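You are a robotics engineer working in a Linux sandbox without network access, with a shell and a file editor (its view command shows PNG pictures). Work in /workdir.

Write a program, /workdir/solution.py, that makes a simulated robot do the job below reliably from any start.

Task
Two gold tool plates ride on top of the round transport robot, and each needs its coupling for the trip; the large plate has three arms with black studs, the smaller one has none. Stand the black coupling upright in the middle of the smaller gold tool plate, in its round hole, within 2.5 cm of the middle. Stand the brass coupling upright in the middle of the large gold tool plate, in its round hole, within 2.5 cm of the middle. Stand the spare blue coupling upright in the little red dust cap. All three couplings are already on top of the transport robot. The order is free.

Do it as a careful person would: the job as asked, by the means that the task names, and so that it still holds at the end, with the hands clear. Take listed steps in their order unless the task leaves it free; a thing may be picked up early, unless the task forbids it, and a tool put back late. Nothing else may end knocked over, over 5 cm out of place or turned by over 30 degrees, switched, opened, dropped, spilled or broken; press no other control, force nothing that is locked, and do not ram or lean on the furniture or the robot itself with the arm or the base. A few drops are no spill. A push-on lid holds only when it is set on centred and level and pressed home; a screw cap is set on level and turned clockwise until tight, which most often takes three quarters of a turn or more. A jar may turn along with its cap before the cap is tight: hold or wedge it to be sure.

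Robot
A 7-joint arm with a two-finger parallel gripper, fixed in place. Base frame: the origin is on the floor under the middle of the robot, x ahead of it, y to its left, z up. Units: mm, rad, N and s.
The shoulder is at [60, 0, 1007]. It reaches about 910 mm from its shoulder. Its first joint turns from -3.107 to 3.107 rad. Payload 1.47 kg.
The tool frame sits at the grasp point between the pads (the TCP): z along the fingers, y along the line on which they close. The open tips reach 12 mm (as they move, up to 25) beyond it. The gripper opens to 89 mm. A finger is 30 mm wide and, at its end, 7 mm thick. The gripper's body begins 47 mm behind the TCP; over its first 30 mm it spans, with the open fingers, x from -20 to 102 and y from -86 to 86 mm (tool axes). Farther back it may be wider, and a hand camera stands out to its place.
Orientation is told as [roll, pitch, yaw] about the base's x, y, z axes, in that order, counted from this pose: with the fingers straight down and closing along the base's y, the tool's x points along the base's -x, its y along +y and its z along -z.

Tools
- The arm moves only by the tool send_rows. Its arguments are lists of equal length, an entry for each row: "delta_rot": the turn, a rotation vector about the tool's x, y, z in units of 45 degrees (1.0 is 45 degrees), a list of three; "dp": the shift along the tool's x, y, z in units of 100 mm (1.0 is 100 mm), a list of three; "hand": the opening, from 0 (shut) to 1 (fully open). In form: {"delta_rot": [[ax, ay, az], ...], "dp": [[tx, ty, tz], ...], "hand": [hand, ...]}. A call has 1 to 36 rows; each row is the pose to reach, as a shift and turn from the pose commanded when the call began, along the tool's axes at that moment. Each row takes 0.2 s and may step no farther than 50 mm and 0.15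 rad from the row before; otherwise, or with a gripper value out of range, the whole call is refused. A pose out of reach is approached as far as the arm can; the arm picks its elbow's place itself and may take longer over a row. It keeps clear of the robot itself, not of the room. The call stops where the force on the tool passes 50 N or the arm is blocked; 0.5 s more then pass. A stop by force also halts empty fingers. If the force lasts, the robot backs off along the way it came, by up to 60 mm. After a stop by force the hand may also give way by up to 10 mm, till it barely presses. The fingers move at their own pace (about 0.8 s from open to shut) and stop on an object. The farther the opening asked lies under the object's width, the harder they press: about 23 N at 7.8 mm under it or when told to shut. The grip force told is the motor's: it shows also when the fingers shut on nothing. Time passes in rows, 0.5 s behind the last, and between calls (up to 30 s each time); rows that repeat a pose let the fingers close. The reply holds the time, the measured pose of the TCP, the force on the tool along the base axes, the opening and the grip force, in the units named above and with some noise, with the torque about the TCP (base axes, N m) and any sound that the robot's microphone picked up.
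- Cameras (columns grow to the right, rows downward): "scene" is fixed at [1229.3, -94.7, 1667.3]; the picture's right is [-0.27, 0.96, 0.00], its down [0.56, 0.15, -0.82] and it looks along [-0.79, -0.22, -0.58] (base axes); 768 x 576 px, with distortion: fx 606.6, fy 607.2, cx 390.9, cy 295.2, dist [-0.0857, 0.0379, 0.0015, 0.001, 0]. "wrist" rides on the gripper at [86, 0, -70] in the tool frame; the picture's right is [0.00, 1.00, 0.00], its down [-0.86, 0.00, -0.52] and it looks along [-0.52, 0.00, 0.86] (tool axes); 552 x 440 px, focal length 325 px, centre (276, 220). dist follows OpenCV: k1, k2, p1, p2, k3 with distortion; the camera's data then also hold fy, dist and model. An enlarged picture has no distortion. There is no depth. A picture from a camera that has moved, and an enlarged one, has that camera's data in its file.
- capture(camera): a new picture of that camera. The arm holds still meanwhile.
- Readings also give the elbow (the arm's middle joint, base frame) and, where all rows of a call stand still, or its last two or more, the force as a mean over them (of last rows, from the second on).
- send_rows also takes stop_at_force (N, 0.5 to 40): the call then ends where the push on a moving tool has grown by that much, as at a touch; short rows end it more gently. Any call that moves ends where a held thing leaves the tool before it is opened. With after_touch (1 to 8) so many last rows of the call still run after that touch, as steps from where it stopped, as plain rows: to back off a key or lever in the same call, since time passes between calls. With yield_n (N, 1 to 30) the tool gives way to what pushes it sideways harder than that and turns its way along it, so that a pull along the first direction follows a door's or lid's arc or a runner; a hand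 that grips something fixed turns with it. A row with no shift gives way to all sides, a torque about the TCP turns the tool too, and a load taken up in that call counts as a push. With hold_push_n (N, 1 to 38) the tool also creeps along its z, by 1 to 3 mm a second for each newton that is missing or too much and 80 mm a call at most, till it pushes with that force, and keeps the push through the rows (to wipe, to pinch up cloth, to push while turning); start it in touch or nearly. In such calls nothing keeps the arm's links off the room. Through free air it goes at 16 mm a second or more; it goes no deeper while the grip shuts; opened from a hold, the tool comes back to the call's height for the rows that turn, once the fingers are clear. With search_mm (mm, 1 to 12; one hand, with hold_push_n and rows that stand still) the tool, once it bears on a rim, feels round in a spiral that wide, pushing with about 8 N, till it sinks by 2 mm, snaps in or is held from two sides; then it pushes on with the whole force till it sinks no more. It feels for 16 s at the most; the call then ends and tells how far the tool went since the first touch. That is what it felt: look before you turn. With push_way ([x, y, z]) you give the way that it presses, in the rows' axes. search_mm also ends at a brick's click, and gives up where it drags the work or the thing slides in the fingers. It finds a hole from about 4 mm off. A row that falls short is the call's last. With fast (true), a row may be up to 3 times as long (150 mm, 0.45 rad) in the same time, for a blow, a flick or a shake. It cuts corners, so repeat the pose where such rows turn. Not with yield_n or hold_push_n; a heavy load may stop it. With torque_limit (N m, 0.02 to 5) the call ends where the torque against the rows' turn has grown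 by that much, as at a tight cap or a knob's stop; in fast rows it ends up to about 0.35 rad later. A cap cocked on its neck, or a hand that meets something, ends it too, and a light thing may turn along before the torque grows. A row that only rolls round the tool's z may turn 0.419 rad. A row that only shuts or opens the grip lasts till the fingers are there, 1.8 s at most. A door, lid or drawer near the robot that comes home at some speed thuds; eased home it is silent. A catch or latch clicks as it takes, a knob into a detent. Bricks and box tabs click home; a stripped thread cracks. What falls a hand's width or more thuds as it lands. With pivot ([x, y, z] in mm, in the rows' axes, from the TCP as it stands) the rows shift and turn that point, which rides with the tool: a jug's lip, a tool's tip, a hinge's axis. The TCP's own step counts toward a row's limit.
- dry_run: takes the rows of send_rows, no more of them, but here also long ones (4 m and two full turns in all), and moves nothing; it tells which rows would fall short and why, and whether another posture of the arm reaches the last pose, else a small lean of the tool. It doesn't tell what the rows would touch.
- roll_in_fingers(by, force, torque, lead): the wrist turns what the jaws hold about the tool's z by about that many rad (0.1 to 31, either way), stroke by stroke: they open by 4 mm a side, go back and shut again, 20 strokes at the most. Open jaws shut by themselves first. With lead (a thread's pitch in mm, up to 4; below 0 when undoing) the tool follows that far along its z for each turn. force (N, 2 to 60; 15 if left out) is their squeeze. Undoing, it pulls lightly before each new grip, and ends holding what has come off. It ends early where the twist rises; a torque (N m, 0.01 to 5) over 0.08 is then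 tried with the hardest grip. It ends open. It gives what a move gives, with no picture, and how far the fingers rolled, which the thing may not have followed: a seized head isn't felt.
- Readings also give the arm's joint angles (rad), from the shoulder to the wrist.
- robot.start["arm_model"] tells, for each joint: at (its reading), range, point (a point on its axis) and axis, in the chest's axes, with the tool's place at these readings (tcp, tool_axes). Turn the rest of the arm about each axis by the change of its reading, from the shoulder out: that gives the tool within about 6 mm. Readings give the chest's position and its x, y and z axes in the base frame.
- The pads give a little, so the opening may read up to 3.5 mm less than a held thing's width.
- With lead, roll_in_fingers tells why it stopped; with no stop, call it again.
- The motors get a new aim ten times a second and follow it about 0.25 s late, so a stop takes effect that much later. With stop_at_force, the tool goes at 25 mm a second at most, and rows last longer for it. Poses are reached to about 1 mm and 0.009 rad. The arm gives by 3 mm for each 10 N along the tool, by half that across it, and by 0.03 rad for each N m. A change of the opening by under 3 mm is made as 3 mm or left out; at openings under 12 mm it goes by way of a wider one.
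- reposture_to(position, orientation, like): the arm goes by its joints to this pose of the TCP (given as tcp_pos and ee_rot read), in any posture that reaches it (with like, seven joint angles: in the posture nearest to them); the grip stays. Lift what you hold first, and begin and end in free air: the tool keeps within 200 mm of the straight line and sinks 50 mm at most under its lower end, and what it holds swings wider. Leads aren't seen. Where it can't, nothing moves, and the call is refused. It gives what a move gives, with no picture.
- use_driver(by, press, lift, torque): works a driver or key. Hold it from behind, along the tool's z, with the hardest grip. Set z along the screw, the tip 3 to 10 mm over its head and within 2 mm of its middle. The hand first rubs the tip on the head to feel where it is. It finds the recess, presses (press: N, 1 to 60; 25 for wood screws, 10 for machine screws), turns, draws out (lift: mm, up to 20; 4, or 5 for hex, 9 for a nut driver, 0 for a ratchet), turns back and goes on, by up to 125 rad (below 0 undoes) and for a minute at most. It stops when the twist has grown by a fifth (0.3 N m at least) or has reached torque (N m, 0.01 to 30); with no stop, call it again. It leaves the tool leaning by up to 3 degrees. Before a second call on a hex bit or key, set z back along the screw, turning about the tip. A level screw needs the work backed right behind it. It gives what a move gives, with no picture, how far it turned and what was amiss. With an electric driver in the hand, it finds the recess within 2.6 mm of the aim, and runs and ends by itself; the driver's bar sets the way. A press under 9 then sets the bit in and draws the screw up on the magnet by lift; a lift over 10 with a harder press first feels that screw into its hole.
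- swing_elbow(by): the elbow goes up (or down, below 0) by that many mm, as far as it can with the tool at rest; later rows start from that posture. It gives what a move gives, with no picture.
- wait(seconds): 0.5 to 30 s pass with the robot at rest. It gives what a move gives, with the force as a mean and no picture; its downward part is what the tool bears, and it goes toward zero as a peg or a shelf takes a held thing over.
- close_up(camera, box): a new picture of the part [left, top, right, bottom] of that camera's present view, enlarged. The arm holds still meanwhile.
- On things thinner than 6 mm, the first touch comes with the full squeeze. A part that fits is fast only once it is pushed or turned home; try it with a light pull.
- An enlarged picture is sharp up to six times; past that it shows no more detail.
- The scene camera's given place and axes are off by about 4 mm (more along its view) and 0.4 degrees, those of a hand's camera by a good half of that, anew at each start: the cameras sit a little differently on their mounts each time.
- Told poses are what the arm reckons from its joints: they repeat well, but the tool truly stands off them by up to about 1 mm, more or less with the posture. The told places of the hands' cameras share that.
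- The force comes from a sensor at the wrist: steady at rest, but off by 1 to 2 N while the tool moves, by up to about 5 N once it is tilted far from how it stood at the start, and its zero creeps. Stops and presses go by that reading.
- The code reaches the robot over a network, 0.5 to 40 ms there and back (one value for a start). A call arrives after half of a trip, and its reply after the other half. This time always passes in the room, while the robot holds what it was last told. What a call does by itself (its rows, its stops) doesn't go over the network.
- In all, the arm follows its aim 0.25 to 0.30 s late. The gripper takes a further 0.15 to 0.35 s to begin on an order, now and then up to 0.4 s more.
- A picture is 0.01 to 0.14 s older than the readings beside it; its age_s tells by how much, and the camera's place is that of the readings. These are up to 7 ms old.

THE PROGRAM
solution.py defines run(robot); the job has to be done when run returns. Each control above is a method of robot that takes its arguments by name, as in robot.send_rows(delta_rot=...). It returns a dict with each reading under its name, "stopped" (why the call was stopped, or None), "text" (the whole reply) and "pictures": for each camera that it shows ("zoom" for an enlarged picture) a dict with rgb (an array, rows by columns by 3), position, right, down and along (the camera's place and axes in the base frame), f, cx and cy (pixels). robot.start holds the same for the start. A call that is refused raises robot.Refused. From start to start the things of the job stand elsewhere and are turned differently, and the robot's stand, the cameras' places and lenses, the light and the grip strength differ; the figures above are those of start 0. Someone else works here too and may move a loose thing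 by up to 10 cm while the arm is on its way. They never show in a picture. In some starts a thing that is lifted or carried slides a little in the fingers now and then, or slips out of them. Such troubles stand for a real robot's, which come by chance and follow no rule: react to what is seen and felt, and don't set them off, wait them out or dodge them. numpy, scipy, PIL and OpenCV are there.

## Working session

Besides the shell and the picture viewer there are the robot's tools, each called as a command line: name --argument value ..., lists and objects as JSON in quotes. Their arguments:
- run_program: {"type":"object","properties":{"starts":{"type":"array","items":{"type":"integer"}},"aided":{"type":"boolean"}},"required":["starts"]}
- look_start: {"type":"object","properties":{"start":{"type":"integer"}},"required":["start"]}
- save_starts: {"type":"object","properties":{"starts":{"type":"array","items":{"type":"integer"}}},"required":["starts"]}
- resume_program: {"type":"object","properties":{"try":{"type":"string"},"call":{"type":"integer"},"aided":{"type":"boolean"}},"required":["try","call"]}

Start 0 reads:
time_s: 0.0
tcp_pos: [313.9, 64.6, 1294.5]
ee_rot: [0.0, 0.0, 0.0]
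contact_force: [0.0, 0.0, 0.0]
torque: [0.0, 0.0, 0.0]
opening: 88.8
finger_force: 0.1
joint angles: [1.349, -0.548, -0.52, 1.405, -0.325, 2.197, -2.442]
elbow: [60.0, -117.1, 1281.0]
chest position: [-0.1, -0.0, 1007.0]
chest axes: [[1.0, 0.0, 0.0], [0.0, 1.0, 0.0], [0.0, 0.0, 1.0]]
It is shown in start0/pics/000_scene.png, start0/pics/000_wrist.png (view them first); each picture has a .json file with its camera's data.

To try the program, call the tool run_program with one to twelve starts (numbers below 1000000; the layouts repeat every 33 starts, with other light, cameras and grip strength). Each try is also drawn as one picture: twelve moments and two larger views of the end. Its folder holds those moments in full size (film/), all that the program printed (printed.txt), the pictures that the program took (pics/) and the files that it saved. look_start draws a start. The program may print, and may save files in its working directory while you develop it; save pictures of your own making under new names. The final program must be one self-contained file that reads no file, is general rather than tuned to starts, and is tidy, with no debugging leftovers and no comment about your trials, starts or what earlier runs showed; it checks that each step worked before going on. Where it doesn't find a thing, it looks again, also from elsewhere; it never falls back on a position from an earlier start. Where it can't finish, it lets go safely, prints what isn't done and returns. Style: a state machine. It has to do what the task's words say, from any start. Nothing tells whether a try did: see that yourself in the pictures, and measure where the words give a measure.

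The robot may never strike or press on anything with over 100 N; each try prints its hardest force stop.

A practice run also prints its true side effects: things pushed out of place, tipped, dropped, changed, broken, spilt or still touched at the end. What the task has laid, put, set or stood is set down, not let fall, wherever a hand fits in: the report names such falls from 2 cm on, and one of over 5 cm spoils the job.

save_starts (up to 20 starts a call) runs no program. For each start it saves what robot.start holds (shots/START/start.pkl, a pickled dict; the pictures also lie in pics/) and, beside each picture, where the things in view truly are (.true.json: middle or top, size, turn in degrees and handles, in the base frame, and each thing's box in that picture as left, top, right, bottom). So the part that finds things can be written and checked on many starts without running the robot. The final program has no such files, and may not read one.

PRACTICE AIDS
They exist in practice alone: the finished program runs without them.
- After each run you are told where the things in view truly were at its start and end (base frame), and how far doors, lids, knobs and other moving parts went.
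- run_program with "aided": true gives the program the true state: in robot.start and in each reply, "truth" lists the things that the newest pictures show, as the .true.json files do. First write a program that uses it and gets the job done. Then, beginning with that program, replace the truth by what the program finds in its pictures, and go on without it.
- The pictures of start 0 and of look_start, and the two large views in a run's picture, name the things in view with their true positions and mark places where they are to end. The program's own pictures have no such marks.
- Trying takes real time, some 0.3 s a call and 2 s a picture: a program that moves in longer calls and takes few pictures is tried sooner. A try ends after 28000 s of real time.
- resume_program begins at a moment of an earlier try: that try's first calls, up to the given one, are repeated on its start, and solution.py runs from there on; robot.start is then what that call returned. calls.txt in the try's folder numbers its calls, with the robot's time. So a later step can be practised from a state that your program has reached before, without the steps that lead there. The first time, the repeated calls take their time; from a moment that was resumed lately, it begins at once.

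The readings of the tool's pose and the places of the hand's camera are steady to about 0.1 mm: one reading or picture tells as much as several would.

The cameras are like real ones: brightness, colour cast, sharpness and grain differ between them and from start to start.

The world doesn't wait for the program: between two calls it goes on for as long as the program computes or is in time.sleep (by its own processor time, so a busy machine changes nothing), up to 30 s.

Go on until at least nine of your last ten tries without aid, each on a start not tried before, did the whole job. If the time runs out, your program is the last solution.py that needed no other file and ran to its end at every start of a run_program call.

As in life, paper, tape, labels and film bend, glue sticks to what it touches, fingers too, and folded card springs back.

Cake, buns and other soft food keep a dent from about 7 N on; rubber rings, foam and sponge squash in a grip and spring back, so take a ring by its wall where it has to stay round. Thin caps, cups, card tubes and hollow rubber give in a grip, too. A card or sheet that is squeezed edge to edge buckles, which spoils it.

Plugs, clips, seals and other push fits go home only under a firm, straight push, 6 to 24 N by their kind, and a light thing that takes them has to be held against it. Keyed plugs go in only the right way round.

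```bash
cd /workdir; ls -laR . | head -50; cat start0/pics/*.json; nproc; python3 -c "import cv2,scipy,numpy;print(cv2.__version__,scipy.__version__,numpy.__version__)"
```

```text
.:
total 16
drwxr-xr-x  4 agent agent 4096 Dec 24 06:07 .
drwxr-xr-x 22 root  root  4096 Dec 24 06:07 ..
drwxr-xr-x  2 agent agent 4096 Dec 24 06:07 pics
drwxr-xr-x  3 agent agent 4096 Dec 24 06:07 start0

./pics:
total 8
drwxr-xr-x 2 agent agent 4096 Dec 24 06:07 .
drwxr-xr-x 4 agent agent 4096 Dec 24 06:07 ..

./start0:
total 12
drwxr-xr-x 3 agent agent 4096 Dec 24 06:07 .
drwxr-xr-x 4 agent agent 4096 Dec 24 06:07 ..
drwxr-xr-x 2 agent agent 4096 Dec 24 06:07 pics

./start0/pics:
total 908
drwxr-xr-x 2 agent agent   4096 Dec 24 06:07 .
drwxr-xr-x 3 agent agent   4096 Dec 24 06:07 ..
-rw-r--r-- 1 agent agent    274 Jan  1  1970 000_scene.json
-rw-r--r-- 1 agent agent 551116 Jan  1  1970 000_scene.png
-rw-r--r-- 1 agent agent    191 Jan  1  1970 000_wrist.json
-rw-r--r-- 1 agent agent 357176 Jan  1  1970 000_wrist.png
{"position": [1229.3, -94.7, 1667.3], "right": [-0.2686, 0.9633, 0.0], "down": [0.5552, 0.1548, -0.8172], "along": [-0.7872, -0.2195, -0.5764], "f": 606.6, "cx": 390.9, "cy": 295.2, "fy": 607.2, "dist": [-0.0857, 0.0379, 0.0015, 0.001, 0], "model": "radial", "age_s": 0.116}{"position": [228.9, 64.1, 1364.8], "right": [-0.001, 1.0, 0.0013], "down": [0.8562, 0.0002, 0.5167], "along": [0.5167, 0.0017, -0.8562], "f": 324.7, "cx": 276.0, "cy": 220.0, "age_s": 0.025}2
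4.12.0 1.16.1 2.3.5
```

View /workdir/start0/pics/000_scene.png

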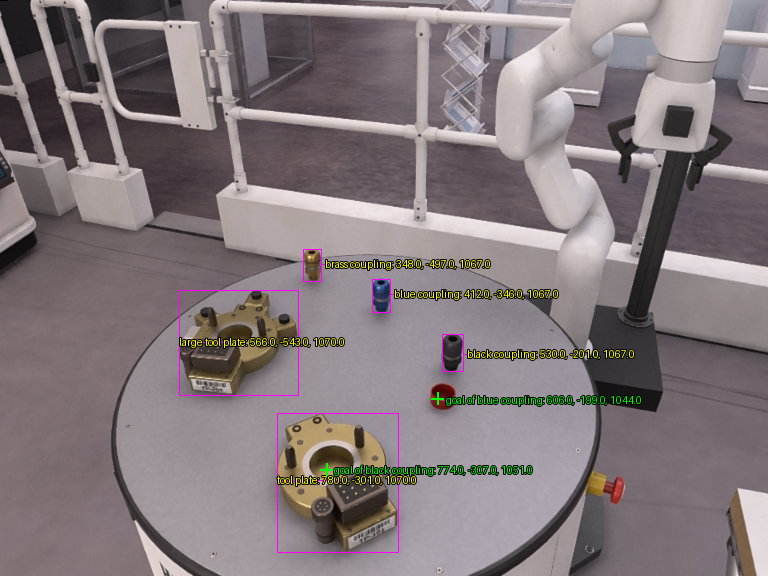

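View /workdir/start0/pics/000_wrist.png

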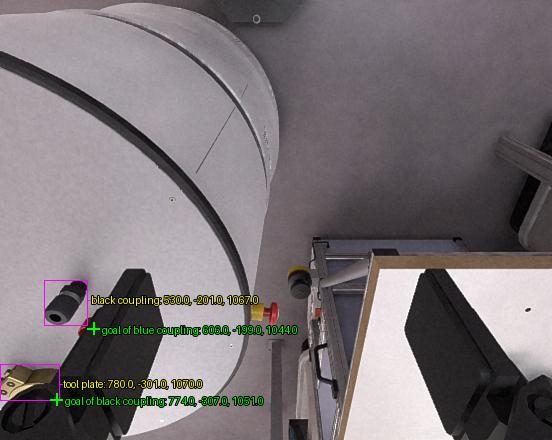

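save_starts --starts '[0,1,2,3,4,5,6,7,8,9,10,11,12,13,14,15,16,17,18,19]'

```text
shots/0: start.pkl, pics/000_scene.true.json, pics/000_wrist.true.json
shots/1: start.pkl, pics/000_scene.true.json, pics/000_wrist.true.json
shots/2: start.pkl, pics/000_scene.true.json, pics/000_wrist.true.json
shots/3: start.pkl, pics/000_scene.true.json, pics/000_wrist.true.json
shots/4: start.pkl, pics/000_scene.true.json, pics/000_wrist.true.json
shots/5: start.pkl, pics/000_scene.true.json, pics/000_wrist.true.json
shots/6: start.pkl, pics/000_scene.true.json, pics/000_wrist.true.json
shots/7: start.pkl, pics/000_scene.true.json, pics/000_wrist.true.json
shots/8: start.pkl, pics/000_scene.true.json, pics/000_wrist.true.json
shots/9: start.pkl, pics/000_scene.true.json, pics/000_wrist.true.json
shots/10: start.pkl, pics/000_scene.true.json, pics/000_wrist.true.json
shots/11: start.pkl, pics/000_scene.true.json, pics/000_wrist.true.json
shots/12: start.pkl, pics/000_scene.true.json, pics/000_wrist.true.json
shots/13: start.pkl, pics/000_scene.true.json, pics/000_wrist.true.json
shots/14: start.pkl, pics/000_scene.true.json, pics/000_wrist.true.json
shots/15: start.pkl, pics/000_scene.true.json, pics/000_wrist.true.json
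shots/16: start.pkl, pics/000_scene.true.json, pics/000_wrist.true.json
shots/17: start.pkl, pics/000_scene.true.json, pics/000_wrist.true.json
shots/18: start.pkl, pics/000_scene.true.json, pics/000_wrist.true.json
shots/19: start.pkl, pics/000_scene.true.json, pics/000_wrist.true.json
```

```bash
cd /workdir; ls -R shots | head -30; cat shots/0/pics/*.true.json; python3 -c "
import pickle
d=pickle.load(open('shots/0/start.pkl','rb'))
for k,v in d.items():
    if k=='pictures':
        for c,p in v.items(): print(c,{a:(b if a!='rgb' else b.shape) for a,b in p.items()})
    else: print(k,v)
"
```

```text
shots:
0
1
10
11
12
13
14
15
16
17
18
19
2
3
4
5
6
7
8
9

shots/0:
pics
start.pkl

shots/0/pics:
000_scene.json
000_scene.png
000_scene.true.json
{"time_s": 0.0, "things": [{"name": "black coupling", "centre": [530.0, -201.0, 1067.0], "size": [30.0, 31.0, 55.0], "yaw": -119.0, "tilt": 0, "foot_top_z": [1040.0, 1095.0], "box": [442, 334, 463, 371]}, {"name": "tool plate", "centre": [780.0, -301.0, 1070.0], "size": [192.0, 136.0, 61.0], "yaw": 45.0, "tilt": 0, "foot_top_z": [1040.0, 1101.0], "box": [277, 413, 398, 552]}, {"name": "brass coupling", "centre": [348.0, -497.0, 1067.0], "size": [30.0, 31.0, 55.0], "yaw": -37.0, "tilt": 0, "foot_top_z": [1040.0, 1095.0], "box": [303, 249, 321, 281]}, {"name": "large tool plate", "centre": [566.0, -543.0, 1070.0], "size": [227.0, 180.0, 61.0], "yaw": 7.0, "tilt": 0, "foot_top_z": [1040.0, 1101.0], "box": [179, 290, 298, 395]}, {"name": "blue coupling", "centre": [412.0, -346.0, 1067.0], "size": [30.0, 31.0, 55.0], "yaw": -87.0, "tilt": 0, "foot_top_z": [1040.0, 1095.0], "box": [372, 279, 390, 312]}, {"name": "dust cap", "top": [606.0, -199.0, 1044.0], "size": [22.0, 22.0], "yaw": 71.0}]}{"time_s": 0.0, "things": [{"name": "black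 coupling", "centre": [530.0, -201.0, 1067.0], "size": [30.0, 31.0, 55.0], "yaw": -119.0, "tilt": 0, "foot_top_z": [1040.0, 1095.0], "box": [44, 280, 87, 325]}, {"name": "tool plate", "centre": [780.0, -301.0, 1070.0], "size": [192.0, 136.0, 61.0], "yaw": 45.0, "tilt": 0, "foot_top_z": [1040.0, 1101.0], "box": [0, 364, 59, 400]}, {"name": "brass coupling", "centre": [348.0, -497.0, 1067.0], "size": [30.0, 31.0, 55.0], "yaw": -37.0, "tilt": 0, "foot_top_z": [1040.0, 1095.0]}, {"name": "large tool plate", "centre": [566.0, -543.0, 1070.0], "size": [227.0, 180.0, 61.0], "yaw": 7.0, "tilt": 0, "foot_top_z": [1040.0, 1101.0]}, {"name": "blue coupling", "centre": [412.0, -346.0, 1067.0], "size": [30.0, 31.0, 55.0], "yaw": -87.0, "tilt": 0, "foot_top_z": [1040.0, 1095.0]}, {"name": "dust cap", "top": [606.0, -199.0, 1044.0], "size": [22.0, 22.0], "yaw": 71.0}]}stopped None
text time_s: 0.0
tcp_pos: [313.9, 64.6, 1294.5]
ee_rot: [0.0, 0.0, 0.0]
contact_force: [0.0, 0.0, 0.0]
torque: [0.0, 0.0, 0.0]
opening: 88.8
finger_force: 0.1
joint angles: [1.349, -0.548, -0.52, 1.405, -0.325, 2.197, -2.442]
elbow: [60.0, -117.1, 1281.0]
chest position: [-0.1, -0.0, 1007.0]
chest axes: [[1.0, 0.0, 0.0], [0.0, 1.0, 0.0], [0.0, 0.0, 1.0]]
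time_s 0.0
tcp_pos [313.9, 64.6, 1294.5]
ee_rot [0.0, 0.0, 0.0]
contact_force [0.0, 0.0, 0.0]
torque [0.0, 0.0, 0.0]
opening 88.8
finger_force 0.1
joint angles [1.349, -0.548, -0.52, 1.405, -0.325, 2.197, -2.442]
elbow [60.0, -117.1, 1281.0]
chest position [-0.1, -0.0, 1007.0]
chest axes [[1.0, 0.0, 0.0], [0.0, 1.0, 0.0], [0.0, 0.0, 1.0]]
scene {'position': array([1229.3,  -94.7, 1667.3]), 'right': array([-0.2686,  0.9633,  0.    ]), 'down': array([ 0.5552,  0.1548, -0.8172]), 'along': array([-0.7872, -0.2195, -0.5764]), 'f': 606.6, 'cx': 390.9, 'cy': 295.2, 'fy': 607.2, 'dist': array([-0.0857,  0.0379,  0.0015,  0.001 ,  0.    ]), 'model': 'radial', 'age_s': 0.116, 'rgb': (576, 768, 3)}
wrist {'position': array([ 228.9,   64.1, 1364.8]), 'right': array([-0.001 ,  1.    ,  0.0013]), 'down': array([8.562e-01, 2.000e-04, 5.167e-01]), 'along': array([ 0.5167,  0.0017, -0.8562]), 'f': 324.7, 'cx': 276.0, 'cy': 220.0, 'age_s': 0.025, 'rgb': (440, 552, 3)}
arm_model {'at': [1.34931, -0.54768, -0.51976, 1.40551, -0.32446, 2.19667, -2.44154], 'range': [[-3.05433, 3.05433], [-2.02458, 2.05949], [-3.05433, 3.05433], [-0.05236, 3.15905], [-3.05433, 3.05433], [-1.65806, 3.10669], [-3.05433, 3.05433]], 'point': [[60.0, 0.0, 0.0], [60.0, 0.0, 0.0], [26.5, -148.8, 250.1], [60.5, -116.6, 273.9], [255.7, 15.4, 534.2], [255.7, 15.4, 534.2], [313.8, 64.5, 437.2]], 'axis': [[0.0, 0.0, 1.0], [-0.9756, 0.2197, 0.0], [-0.1144, -0.508, 0.8537], [-0.7536, 0.6043, 0.2586], [0.6197, 0.5218, 0.5863], [-0.6443, 0.7647, 0.0004], [0.0003, 0.0007, -1.0]], 'slides': [False, False, False, False, False, False, False], 'tcp': [313.9, 64.6, 287.4], 'tool_axes': [[-1.0, -0.0001, -0.0003], [-0.0001, 1.0, 0.0008], [0.0003, 0.0007, -1.0]]}
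```

save_starts --starts '[20,21,22,23,24,25,26,27,28,29,30,31,32]'

```text
shots/20: start.pkl, pics/000_scene.true.json, pics/000_wrist.true.json
shots/21: start.pkl, pics/000_scene.true.json, pics/000_wrist.true.json
shots/22: start.pkl, pics/000_scene.true.json, pics/000_wrist.true.json
shots/23: start.pkl, pics/000_scene.true.json, pics/000_wrist.true.json
shots/24: start.pkl, pics/000_scene.true.json, pics/000_wrist.true.json
shots/25: start.pkl, pics/000_scene.true.json, pics/000_wrist.true.json
shots/26: start.pkl, pics/000_scene.true.json, pics/000_wrist.true.json
shots/27: start.pkl, pics/000_scene.true.json, pics/000_wrist.true.json
shots/28: start.pkl, pics/000_scene.true.json, pics/000_wrist.true.json
shots/29: start.pkl, pics/000_scene.true.json, pics/000_wrist.true.json
shots/30: start.pkl, pics/000_scene.true.json, pics/000_wrist.true.json
shots/31: start.pkl, pics/000_scene.true.json, pics/000_wrist.true.json
shots/32: start.pkl, pics/000_scene.true.json, pics/000_wrist.true.json
```

```bash
cd /workdir; cat > summ.py <<'E'
import pickle,json,glob,numpy as np,cv2,os
ims=[]
for s in sorted(int(x) for x in os.listdir('shots')):
    d=pickle.load(open(f'shots/{s}/start.pkl','rb'))
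    t=json.load(open(f'shots/{s}/pics/000_scene.true.json'))['things']
    print(s,d['tcp_pos'],d['ee_rot'],d['chest position'],d['pictures']['scene']['position'],d['pictures']['scene']['f'])
    print('    ',' | '.join(f"{x['name'][:7]} {[int(a) for a in x.get('centre',x.get('top'))]} {int(x['yaw'])}" for x in sorted(t,key=lambda x:x['name'])))
    im=d['pictures']['scene']['rgb'].copy()
    cv2.putText(im,str(s),(10,40),0,1.2,(255,0,0),3)
    ims.append(im)
os.makedirs('v',exist_ok=True)
for k in range(0,len(ims),9):
    g=ims[k:k+9]
    while len(g)<9: g.append(np.zeros_like(ims[0]))
    m=np.vstack([np.hstack(g[i:i+3]) for i in (0,3,6)])
    cv2.imwrite(f'v/m{k//9}.jpg',cv2.resize(m,None,fx=.8,fy=.8,interpolation=cv2.INTER_AREA)[...,::-1])
E
python3 summ.py
```

```text
0 [313.9, 64.6, 1294.5] [0.0, 0.0, 0.0] [-0.1, -0.0, 1007.0] [1229.3  -94.7 1667.3] 606.6
     black c [530, -201, 1067] -119 | blue co [412, -346, 1067] -87 | brass c [348, -497, 1067] -37 | dust ca [606, -199, 1044] 71 | large t [566, -543, 1070] 7 | tool pl [780, -301, 1070] 45
1 [309.9, 79.8, 1316.2] [-0.002, 0.0, -0.001] [-0.0, 0.0, 1006.9] [1137.7  -40.5 1680.2] 626.8
     black c [354, 414, 1067] 60 | blue co [509, 89, 1067] 148 | brass c [717, 91, 1067] -176 | dust ca [493, 244, 1044] -93 | dust ca [493, 244, 1049] -93 | large t [733, 299, 1070] 160 | tool pl [608, 557, 1070] -112
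2 [180.8, -347.1, 1250.7] [0.0, 0.0, 0.0] [0.0, -0.1, 1007.0] [ 673.1 -920.3 1924.5] 512.1
     black c [469, -230, 1067] 39 | blue co [468, -154, 1067] -176 | brass c [461, -429, 1067] -132 | dust ca [474, -309, 1044] 116 | dust ca [474, -309, 1049] 116 | large t [643, -577, 1070] 123 | tool pl [808, -199, 1070] 57
3 [338.4, 152.4, 1251.3] [0.0, -0.002, 0.002] [0.2, 0.0, 1006.9] [ 646.5 -415.8 1872. ] 651.6
     black c [409, 317, 1067] 131 | blue co [516, 277, 1067] -44 | brass c [547, 106, 1067] -11 | dust ca [602, 411, 1044] -24 | dust ca [602, 411, 1049] -24 | large t [800, 136, 1070] -101 | tool pl [680, 509, 1070] -56
4 [29.0, -319.0, 1285.9] [0.0, -0.002, 0.0] [-0.0, -0.1, 1007.1] [ 615.3  -40.5 1736.8] 674.9
     black c [295, -574, 1067] -114 | blue co [252, -536, 1067] 124 | brass c [297, -426, 1067] -67 | dust ca [174, -502, 1044] -152 | dust ca [174, -502, 1049] -152 | large t [145, -751, 1070] -75 | tool pl [466, -646, 1070] 148
5 [-14.2, -361.4, 1251.2] [0.0, 0.0, 0.0] [-0.2, -0.0, 1007.1] [-459.2 -800.2 1793.1] 567.7
     black c [226, -554, 1067] 73 | blue co [293, -439, 1067] -91 | brass c [129, -412, 1067] 45 | dust ca [298, -313, 1044] 45 | dust ca [298, -313, 1049] 45 | large t [279, -814, 1070] -153 | tool pl [545, -607, 1070] -107
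6 [203.2, -334.6, 1250.9] [0.0, 0.0, 0.0] [0.1, -0.1, 1007.1] [  503.5 -1191.4  1838.7] 586.2
     black c [239, -364, 1067] 56 | blue co [203, -494, 1067] 130 | brass c [53, -510, 1067] -112 | dust ca [257, -608, 1044] -44 | dust ca [257, -608, 1049] -44 | large t [114, -833, 1070] -17 | tool pl [409, -682, 1070] 114
7 [-73.0, -312.2, 1275.8] [0.0, -0.002, 0.0] [-0.0, 0.0, 1007.2] [ -330.1 -1141.4  1736.3] 605.9
     black c [127, -614, 1067] -43 | blue co [72, -557, 1067] 17 | brass c [159, -653, 1067] -168 | dust ca [246, -426, 1044] -21 | dust ca [246, -426, 1049] -21 | large t [42, -806, 1070] 25 | tool pl [347, -655, 1070] 22
8 [236.9, -311.6, 1251.4] [-0.002, 0.0, 0.004] [-0.1, -0.0, 1007.0] [ 612.5 -872.9 1881.3] 654.9
     black c [566, -189, 1067] 82 | blue co [498, -147, 1067] -148 | brass c [414, -50, 1067] -10 | dust ca [586, -113, 1044] -161 | large t [775, -385, 1070] 162 | tool pl [766, -131, 1070] -10
9 [319.8, 15.1, 1318.1] [0.004, 0.0, -0.001] [0.0, -0.0, 1007.0] [ 800.3 -419.1 1949.7] 718.6
     black c [625, 48, 1067] 160 | blue co [421, 161, 1067] 112 | brass c [531, 107, 1067] -65 | dust ca [412, 90, 1044] 154 | dust ca [412, 90, 1049] 154 | large t [697, -98, 1070] 59 | tool pl [770, 285, 1070] -42
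10 [141.0, -287.3, 1289.3] [0.0, 0.0, 0.002] [0.0, -0.0, 1006.9] [ 444.9 -922.6 1927.9] 631.9
     black c [537, -162, 1067] -108 | blue co [432, -300, 1067] 73 | brass c [542, -240, 1067] -49 | dust ca [466, -224, 1044] -102 | dust ca [466, -224, 1049] -102 | large t [726, -475, 1070] 52 | tool pl [773, -47, 1070] -92
11 [143.5, -286.3, 1279.2] [-0.002, 0.0, -0.002] [-0.1, 0.1, 1007.0] [ 622.5  528.  1648.9] 576.8
     black c [429, -318, 1067] 148 | blue co [539, -342, 1067] 6 | brass c [417, -428, 1067] 35 | dust ca [440, -50, 1044] -78 | dust ca [440, -50, 1049] -78 | large t [679, -492, 1070] 170 | tool pl [790, -96, 1070] 27
12 [378.5, -101.0, 1250.7] [0.0, 0.0, 0.002] [0.0, -0.0, 1006.9] [  44.8 -881.3 1757.9] 640.1
     black c [537, -247, 1067] -15 | blue co [630, -115, 1067] -96 | brass c [390, -191, 1067] -115 | dust ca [389, -395, 1044] 6 | dust ca [389, -395, 1049] 6 | large t [567, -495, 1070] 16 | tool pl [683, -235, 1070] -175
13 [253.8, -195.1, 1306.1] [0.0, 0.002, 0.0] [0.1, 0.2, 1006.9] [ 570.7  470.7 1649.1] 685.1
     black c [692, -115, 1067] -52 | blue co [524, -14, 1067] 67 | brass c [553, -140, 1067] 44 | dust ca [615, -89, 1044] -153 | large t [406, -274, 1070] 48 | tool pl [729, -477, 1070] -42
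14 [227.6, -319.9, 1251.2] [0.0, -0.002, 0.0] [-0.1, 0.2, 1006.8] [ 516.6 -876.8 1946.4] 635.9
     black c [467, -215, 1067] -78 | blue co [575, -67, 1067] 116 | brass c [440, -526, 1067] 70 | dust ca [423, -156, 1044] -20 | dust ca [423, -156, 1049] -20 | large t [572, -516, 1070] 90 | tool pl [802, -243, 1070] 81
15 [137.1, -289.7, 1283.5] [0.0, 0.0, 0.002] [-0.1, -0.1, 1007.0] [ 606.4   15.3 1830.2] 612.1Traceback (most recent call last):
  File "/workdir/summ.py", line 7, in <module>
    print('    ',' | '.join(f"{x['name'][:7]} {[int(a) for a in x.get('centre',x.get('top'))]} {int(x['yaw'])}" for x in sorted(t,key=lambda x:x['name'])))
                 ~~~~~~~~~~^^^^^^^^^^^^^^^^^^^^^^^^^^^^^^^^^^^^^^^^^^^^^^^^^^^^^^^^^^^^^^^^^^^^^^^^^^^^^^^^^^^^^^^^^^^^^^^^^^^^^^^^^^^^^^^^^^^^^^^^^^^^^^^
  File "/workdir/summ.py", line 7, in <genexpr>
    print('    ',' | '.join(f"{x['name'][:7]} {[int(a) for a in x.get('centre',x.get('top'))]} {int(x['yaw'])}" for x in sorted(t,key=lambda x:x['name'])))
                                                                                                    ~^^^^^^^
KeyError: 'yaw'
```

```bash
cd /workdir; sed -i "s/{int(x\['yaw'\])}/{x.get('yaw')}/" summ.py; python3 summ.py | tail -36; cat shots/15/pics/000_scene.true.json; echo; cat shots/1/pics/000_scene.true.json
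```

```text
15 [137.1, -289.7, 1283.5] [0.0, 0.0, 0.002] [-0.1, -0.1, 1007.0] [ 606.4   15.3 1830.2] 612.1
     black c [275, -433, 1067] -38.0 | blue co [139, -547, 1067] -95.0 | brass c [146, -796, 1067] 116.0 | dust ca [304, -549, 1044] 37.0 | dust ca [304, -549, 1049] 37.0 | large t [324, -764, 1070] -145.0 | tool pl [621, -625, 1070] -82.0 | transpo [451, -246, 975] None
16 [357.5, -25.1, 1250.2] [0.002, 0.002, 0.0] [0.1, 0.1, 1007.1] [1156.2 -140.3 1674.3] 588.1
     black c [712, -284, 1067] 2.0 | blue co [402, -195, 1067] 173.0 | brass c [594, -174, 1067] -177.0 | dust ca [752, -165, 1044] 85.0 | large t [386, -350, 1070] -20.0 | load bo [287, -124, 835] None | tool pl [542, -628, 1070] 98.0 | transpo [338, -73, 835] None
17 [341.6, -192.4, 1250.2] [0.002, 0.002, 0.0] [0.3, 0.1, 1006.8] [1081.4 -189.  1897.7] 632.9
     black c [497, 127, 1067] -61.0 | blue co [464, 233, 1067] 146.0 | brass c [635, -49, 1067] -45.0 | dust ca [374, 134, 1044] 61.0 | dust ca [374, 134, 1049] 61.0 | large t [746, 75, 1070] 43.0 | tool pl [747, 410, 1070] 48.0
18 [31.6, 318.8, 1251.0] [0.0, 0.0, 0.0] [-0.0, 0.0, 1007.0] [1013.7   28.4 1749.1] 655.9
     black c [546, 627, 1067] -167.0 | blue co [531, 459, 1067] -109.0 | brass c [284, 264, 1067] 56.0 | dust ca [418, 658, 1044] -146.0 | large t [460, 224, 1070] 169.0 | tool pl [671, 450, 1070] 13.0 | transpo [173, 238, 835] None
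19 [-11.7, -320.3, 1250.8] [0.0, 0.0, 0.0] [-0.0, 0.0, 1006.8] [ 796.1 -257.2 1813.7] 586.4
     black c [271, -368, 1067] -114.0 | blue co [441, -501, 1067] 174.0 | brass c [220, -439, 1067] -120.0 | dust ca [243, -314, 1044] 125.0 | dust ca [243, -314, 1049] 125.0 | large t [189, -819, 1070] 110.0 | tool pl [360, -616, 1070] 156.0
20 [304.3, 190.0, 1286.9] [0.0, 0.0, 0.0] [-0.0, -0.2, 1007.0] [1054.2  -61.8 1960. ] 512.6
     black c [414, 139, 1067] -59.0 | blue co [491, 375, 1067] 19.0 | brass c [622, -10, 1067] 167.0 | dust ca [458, 284, 1044] -7.0 | dust ca [458, 284, 1049] -7.0 | large t [822, 167, 1070] 94.0 | tool pl [634, 508, 1070] 127.0
21 [300.3, 110.8, 1282.5] [0.0, 0.0, 0.0] [-0.0, 0.0, 1007.1] [1012.6  166.4 1915.4] 636.0
     black c [705, -212, 1067] -9.0 | blue co [448, -169, 1067] -44.0 | brass c [540, -207, 1067] 157.0 | dust ca [458, -113, 1044] 97.0 | dust ca [458, -113, 1049] 97.0 | large t [558, -508, 1070] 144.0 | tool pl [859, -255, 1070] -99.0
22 [316.5, 47.5, 1320.1] [0.002, -0.002, 0.002] [-0.1, 0.1, 1006.9] [ 423.2 -923.  1764.5] 634.7
     black c [570, -177, 1067] 1.0 | blue co [525, -123, 1067] 49.0 | brass c [637, -283, 1067] -48.0 | dust ca [444, -265, 1044] -80.0 | dust ca [444, -265, 1049] -80.0 | large t [732, -445, 1070] 174.0 | tool pl [837, -172, 1070] 99.0
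23 [383.2, 81.5, 1250.7] [0.0, 0.0, 0.0] [0.1, 0.0, 1006.9] [ 684.7  895.6 1651.5] 627.1
     black c [475, 106, 1067] 68.0 | blue co [521, 213, 1067] 128.0 | brass c [392, 185, 1067] -136.0 | dust ca [472, 392, 1044] -133.0 | dust ca [472, 392, 1049] -133.0 | large t [811, 58, 1070] 42.0 | tool pl [675, 353, 1070] 46.0
24 [319.6, 15.8, 1301.9] [-0.002, 0.0, 0.002] [0.0, 0.1, 1007.0] [ 922.2  101.3 1860.1] 640.1
     black c [331, 341, 1067] -59.0 | blue co [413, 353, 1067] -95.0 | brass c [420, 198, 1067] -101.0 | dust ca [371, 256, 1044] 5.0 | dust ca [371, 256, 1049] 5.0 | large t [596, 246, 1070] -24.0 | tool pl [411, 620, 1070] -178.0
25 [306.6, -224.6, 1250.7] [0.002, 0.0, 0.002] [-0.0, 0.0, 1007.0] [ 699.4  527.2 1666. ] 640.6
     black c [533, -51, 1067] -111.0 | blue co [554, -324, 1067] 46.0 | brass c [381, -153, 1067] 162.0 | dust ca [575, -132, 1044] 91.0 | dust ca [575, -132, 1049] 91.0 | large t [414, -335, 1070] 92.0 | tool pl [746, -308, 1070] 31.0
26 [317.6, -43.5, 1287.7] [0.0, 0.0, 0.0] [0.0, 0.0, 1006.9] [ 673.  -936.6 1817.9] 632.8
     black c [410, -238, 1067] -37.0 | blue co [538, -140, 1067] -128.0 | brass c [335, -277, 1067] -45.0 | dust ca [358, -163, 1044] -34.0 | dust ca [358, -163, 1049] -34.0 | large t [493, -458, 1070] 77.0 | tool pl [724, -296, 1070] -66.0
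27 [316.7, -47.7, 1278.4] [0.0, 0.0, 0.0] [0.1, -0.1, 1007.1] [  792.  -1107.5  1665.7] 592.8
     black c [485, -113, 1067] 135.0 | blue co [504, -344, 1067] 54.0 | brass c [391, -190, 1067] 86.0 | dust ca [570, -224, 1044] -77.0 | dust ca [570, -224, 1049] -77.0 | large t [656, -542, 1070] 123.0 | tool pl [790, -204, 1070] -138.0
28 [404.5, 228.4, 1250.9] [0.0, 0.0, -0.002] [0.1, -0.1, 1006.9] [ 701.4  886.6 1875.5] 508.5
     black c [549, 414, 1067] -108.0 | blue co [463, 396, 1067] 76.0 | brass c [526, 147, 1067] -19.0 | dust ca [390, 339, 1044] -12.0 | dust ca [390, 339, 1049] -12.0 | large t [700, 237, 1070] -101.0 | tool pl [578, 621, 1070] 16.0 | transpo [246, 451, 975] None
29 [211.6, -329.1, 1251.1] [0.0, 0.0, 0.002] [-0.1, -0.2, 1007.0] [ 525.2  297.8 1918.3] 603.5
     black c [335, -118, 1067] -170.0 | blue co [420, -157, 1067] 167.0 | brass c [352, -226, 1067] 41.0 | dust ca [604, -131, 1044] 60.0 | large t [446, -417, 1070] 107.0 | tool pl [733, -296, 1070] -102.0
30 [37.5, -318.0, 1250.7] [0.0, 0.0, 0.0] [-0.1, 0.1, 1007.0] [ 765.2 -492.3 1802.8] 530.4
     black c [304, -416, 1067] -8.0 | blue co [348, -511, 1067] -140.0 | brass c [233, -460, 1067] -6.0 | dust ca [276, -525, 1044] -163.0 | dust ca [276, -525, 1049] -163.0 | large t [20, -578, 1070] -55.0 | tool pl [498, -550, 1070] -46.0
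31 [318.8, -33.4, 1280.4] [0.0, 0.0, 0.0] [-0.0, 0.2, 1006.9] [1069.4  527.9 1954.6] 494.0
     black c [488, 150, 1067] -140.0 | blue co [530, 268, 1067] -154.0 | brass c [583, 187, 1067] -46.0 | dust ca [383, 186, 1044] -35.0 | dust ca [383, 186, 1049] -35.0 | large t [799, 324, 1070] -13.0 | tool pl [571, 593, 1070] -135.0
32 [-59.5, -366.0, 1250.8] [0.0, 0.0, 0.0] [-0.1, 0.0, 1006.9] [ 370.4   -2.2 1879.6] 652.3
     black c [365, -452, 1067] 40.0 | blue co [275, -436, 1067] -89.0 | brass c [373, -512, 1067] -127.0 | dust ca [180, -372, 1044] 139.0 | dust ca [180, -372, 1049] 139.0 | large t [314, -692, 1070] -48.0 | tool pl [493, -601, 1070] 136.0
{"time_s": 0.0, "things": [{"name": "black coupling", "centre": [275.0, -433.0, 1067.0], "size": [30.0, 31.0, 55.0], "yaw": -38.0, "tilt": 0, "foot_top_z": [1040.0, 1095.0], "box": [437, 422, 458, 457]}, {"name": "tool plate", "centre": [621.0, -625.0, 1070.0], "size": [192.0, 136.0, 61.0], "yaw": -82.0, "tilt": 0, "foot_top_z": [1040.0, 1101.0], "box": [142, 378, 238, 499]}, {"name": "brass coupling", "centre": [146.0, -796.0, 1067.0], "size": [30.0, 31.0, 55.0], "yaw": 116.0, "tilt": 0, "foot_top_z": [1040.0, 1095.0], "box": [397, 263, 413, 293]}, {"name": "large tool plate", "centre": [324.0, -764.0, 1070.0], "size": [227.0, 180.0, 61.0], "yaw": -145.0, "tilt": 0, "foot_top_z": [1040.0, 1101.0], "box": [276, 269, 377, 371]}, {"name": "blue coupling", "centre": [139.0, -547.0, 1067.0], "size": [30.0, 31.0, 55.0], "yaw": -95.0, "tilt": 0, "foot_top_z": [1040.0, 1095.0], "box": [471, 343, 490, 375]}, {"name": "dust cap", "top": [304.0, -549.0, 1044.0], "size": [22.0, 22.0], "yaw": 37.0}, {"name": "dust cap", "centre": [304.0, -549.0, 1049.0], "size": [36.0, 36.0, 18.0], "yaw": 37.0, "tilt": 0, "foot_top_z": [1040.0, 1058.0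], "box": [382, 390, 405, 414]}, {"name": "transport robot stop button", "centre": [451.0, -246.0, 975.0], "handles": [[452.0, -242.0, 975.0]], "moves": "slides", "axis": [-0.17, -0.99, 0.0], "now": 0.0, "shut_open": [0.0, 8.0]}]}
{"time_s": 0.0, "things": [{"name": "black coupling", "centre": [354.0, 414.0, 1067.0], "size": [30.0, 31.0, 55.0], "yaw": 60.0, "tilt": 0, "foot_top_z": [1040.0, 1095.0], "box": [385, 261, 402, 294]}, {"name": "tool plate", "centre": [608.0, 557.0, 1070.0], "size": [192.0, 136.0, 61.0], "yaw": -112.0, "tilt": 0, "foot_top_z": [1040.0, 1101.0], "box": [488, 296, 618, 375]}, {"name": "brass coupling", "centre": [717.0, 91.0, 1067.0], "size": [30.0, 31.0, 55.0], "yaw": -176.0, "tilt": 0, "foot_top_z": [1040.0, 1095.0], "box": [290, 488, 318, 534]}, {"name": "large tool plate", "centre": [733.0, 299.0, 1070.0], "size": [227.0, 180.0, 61.0], "yaw": 160.0, "tilt": 0, "foot_top_z": [1040.0, 1101.0], "box": [399, 376, 540, 544]}, {"name": "blue coupling", "centre": [509.0, 89.0, 1067.0], "size": [30.0, 31.0, 55.0], "yaw": 148.0, "tilt": 0, "foot_top_z": [1040.0, 1095.0], "box": [230, 378, 256, 419]}, {"name": "dust cap", "top": [493.0, 244.0, 1044.0], "size": [22.0, 22.0], "yaw": -93.0}, {"name": "dust cap", "centre": [493.0, 244.0, 1049.0], "size": [36.0, 36.0, 18.0], "yaw": -93.0, "tilt": 0, "foot_top_z": [1040.0, 1058.0], "box": [328, 353, 353, 378]}]}
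```

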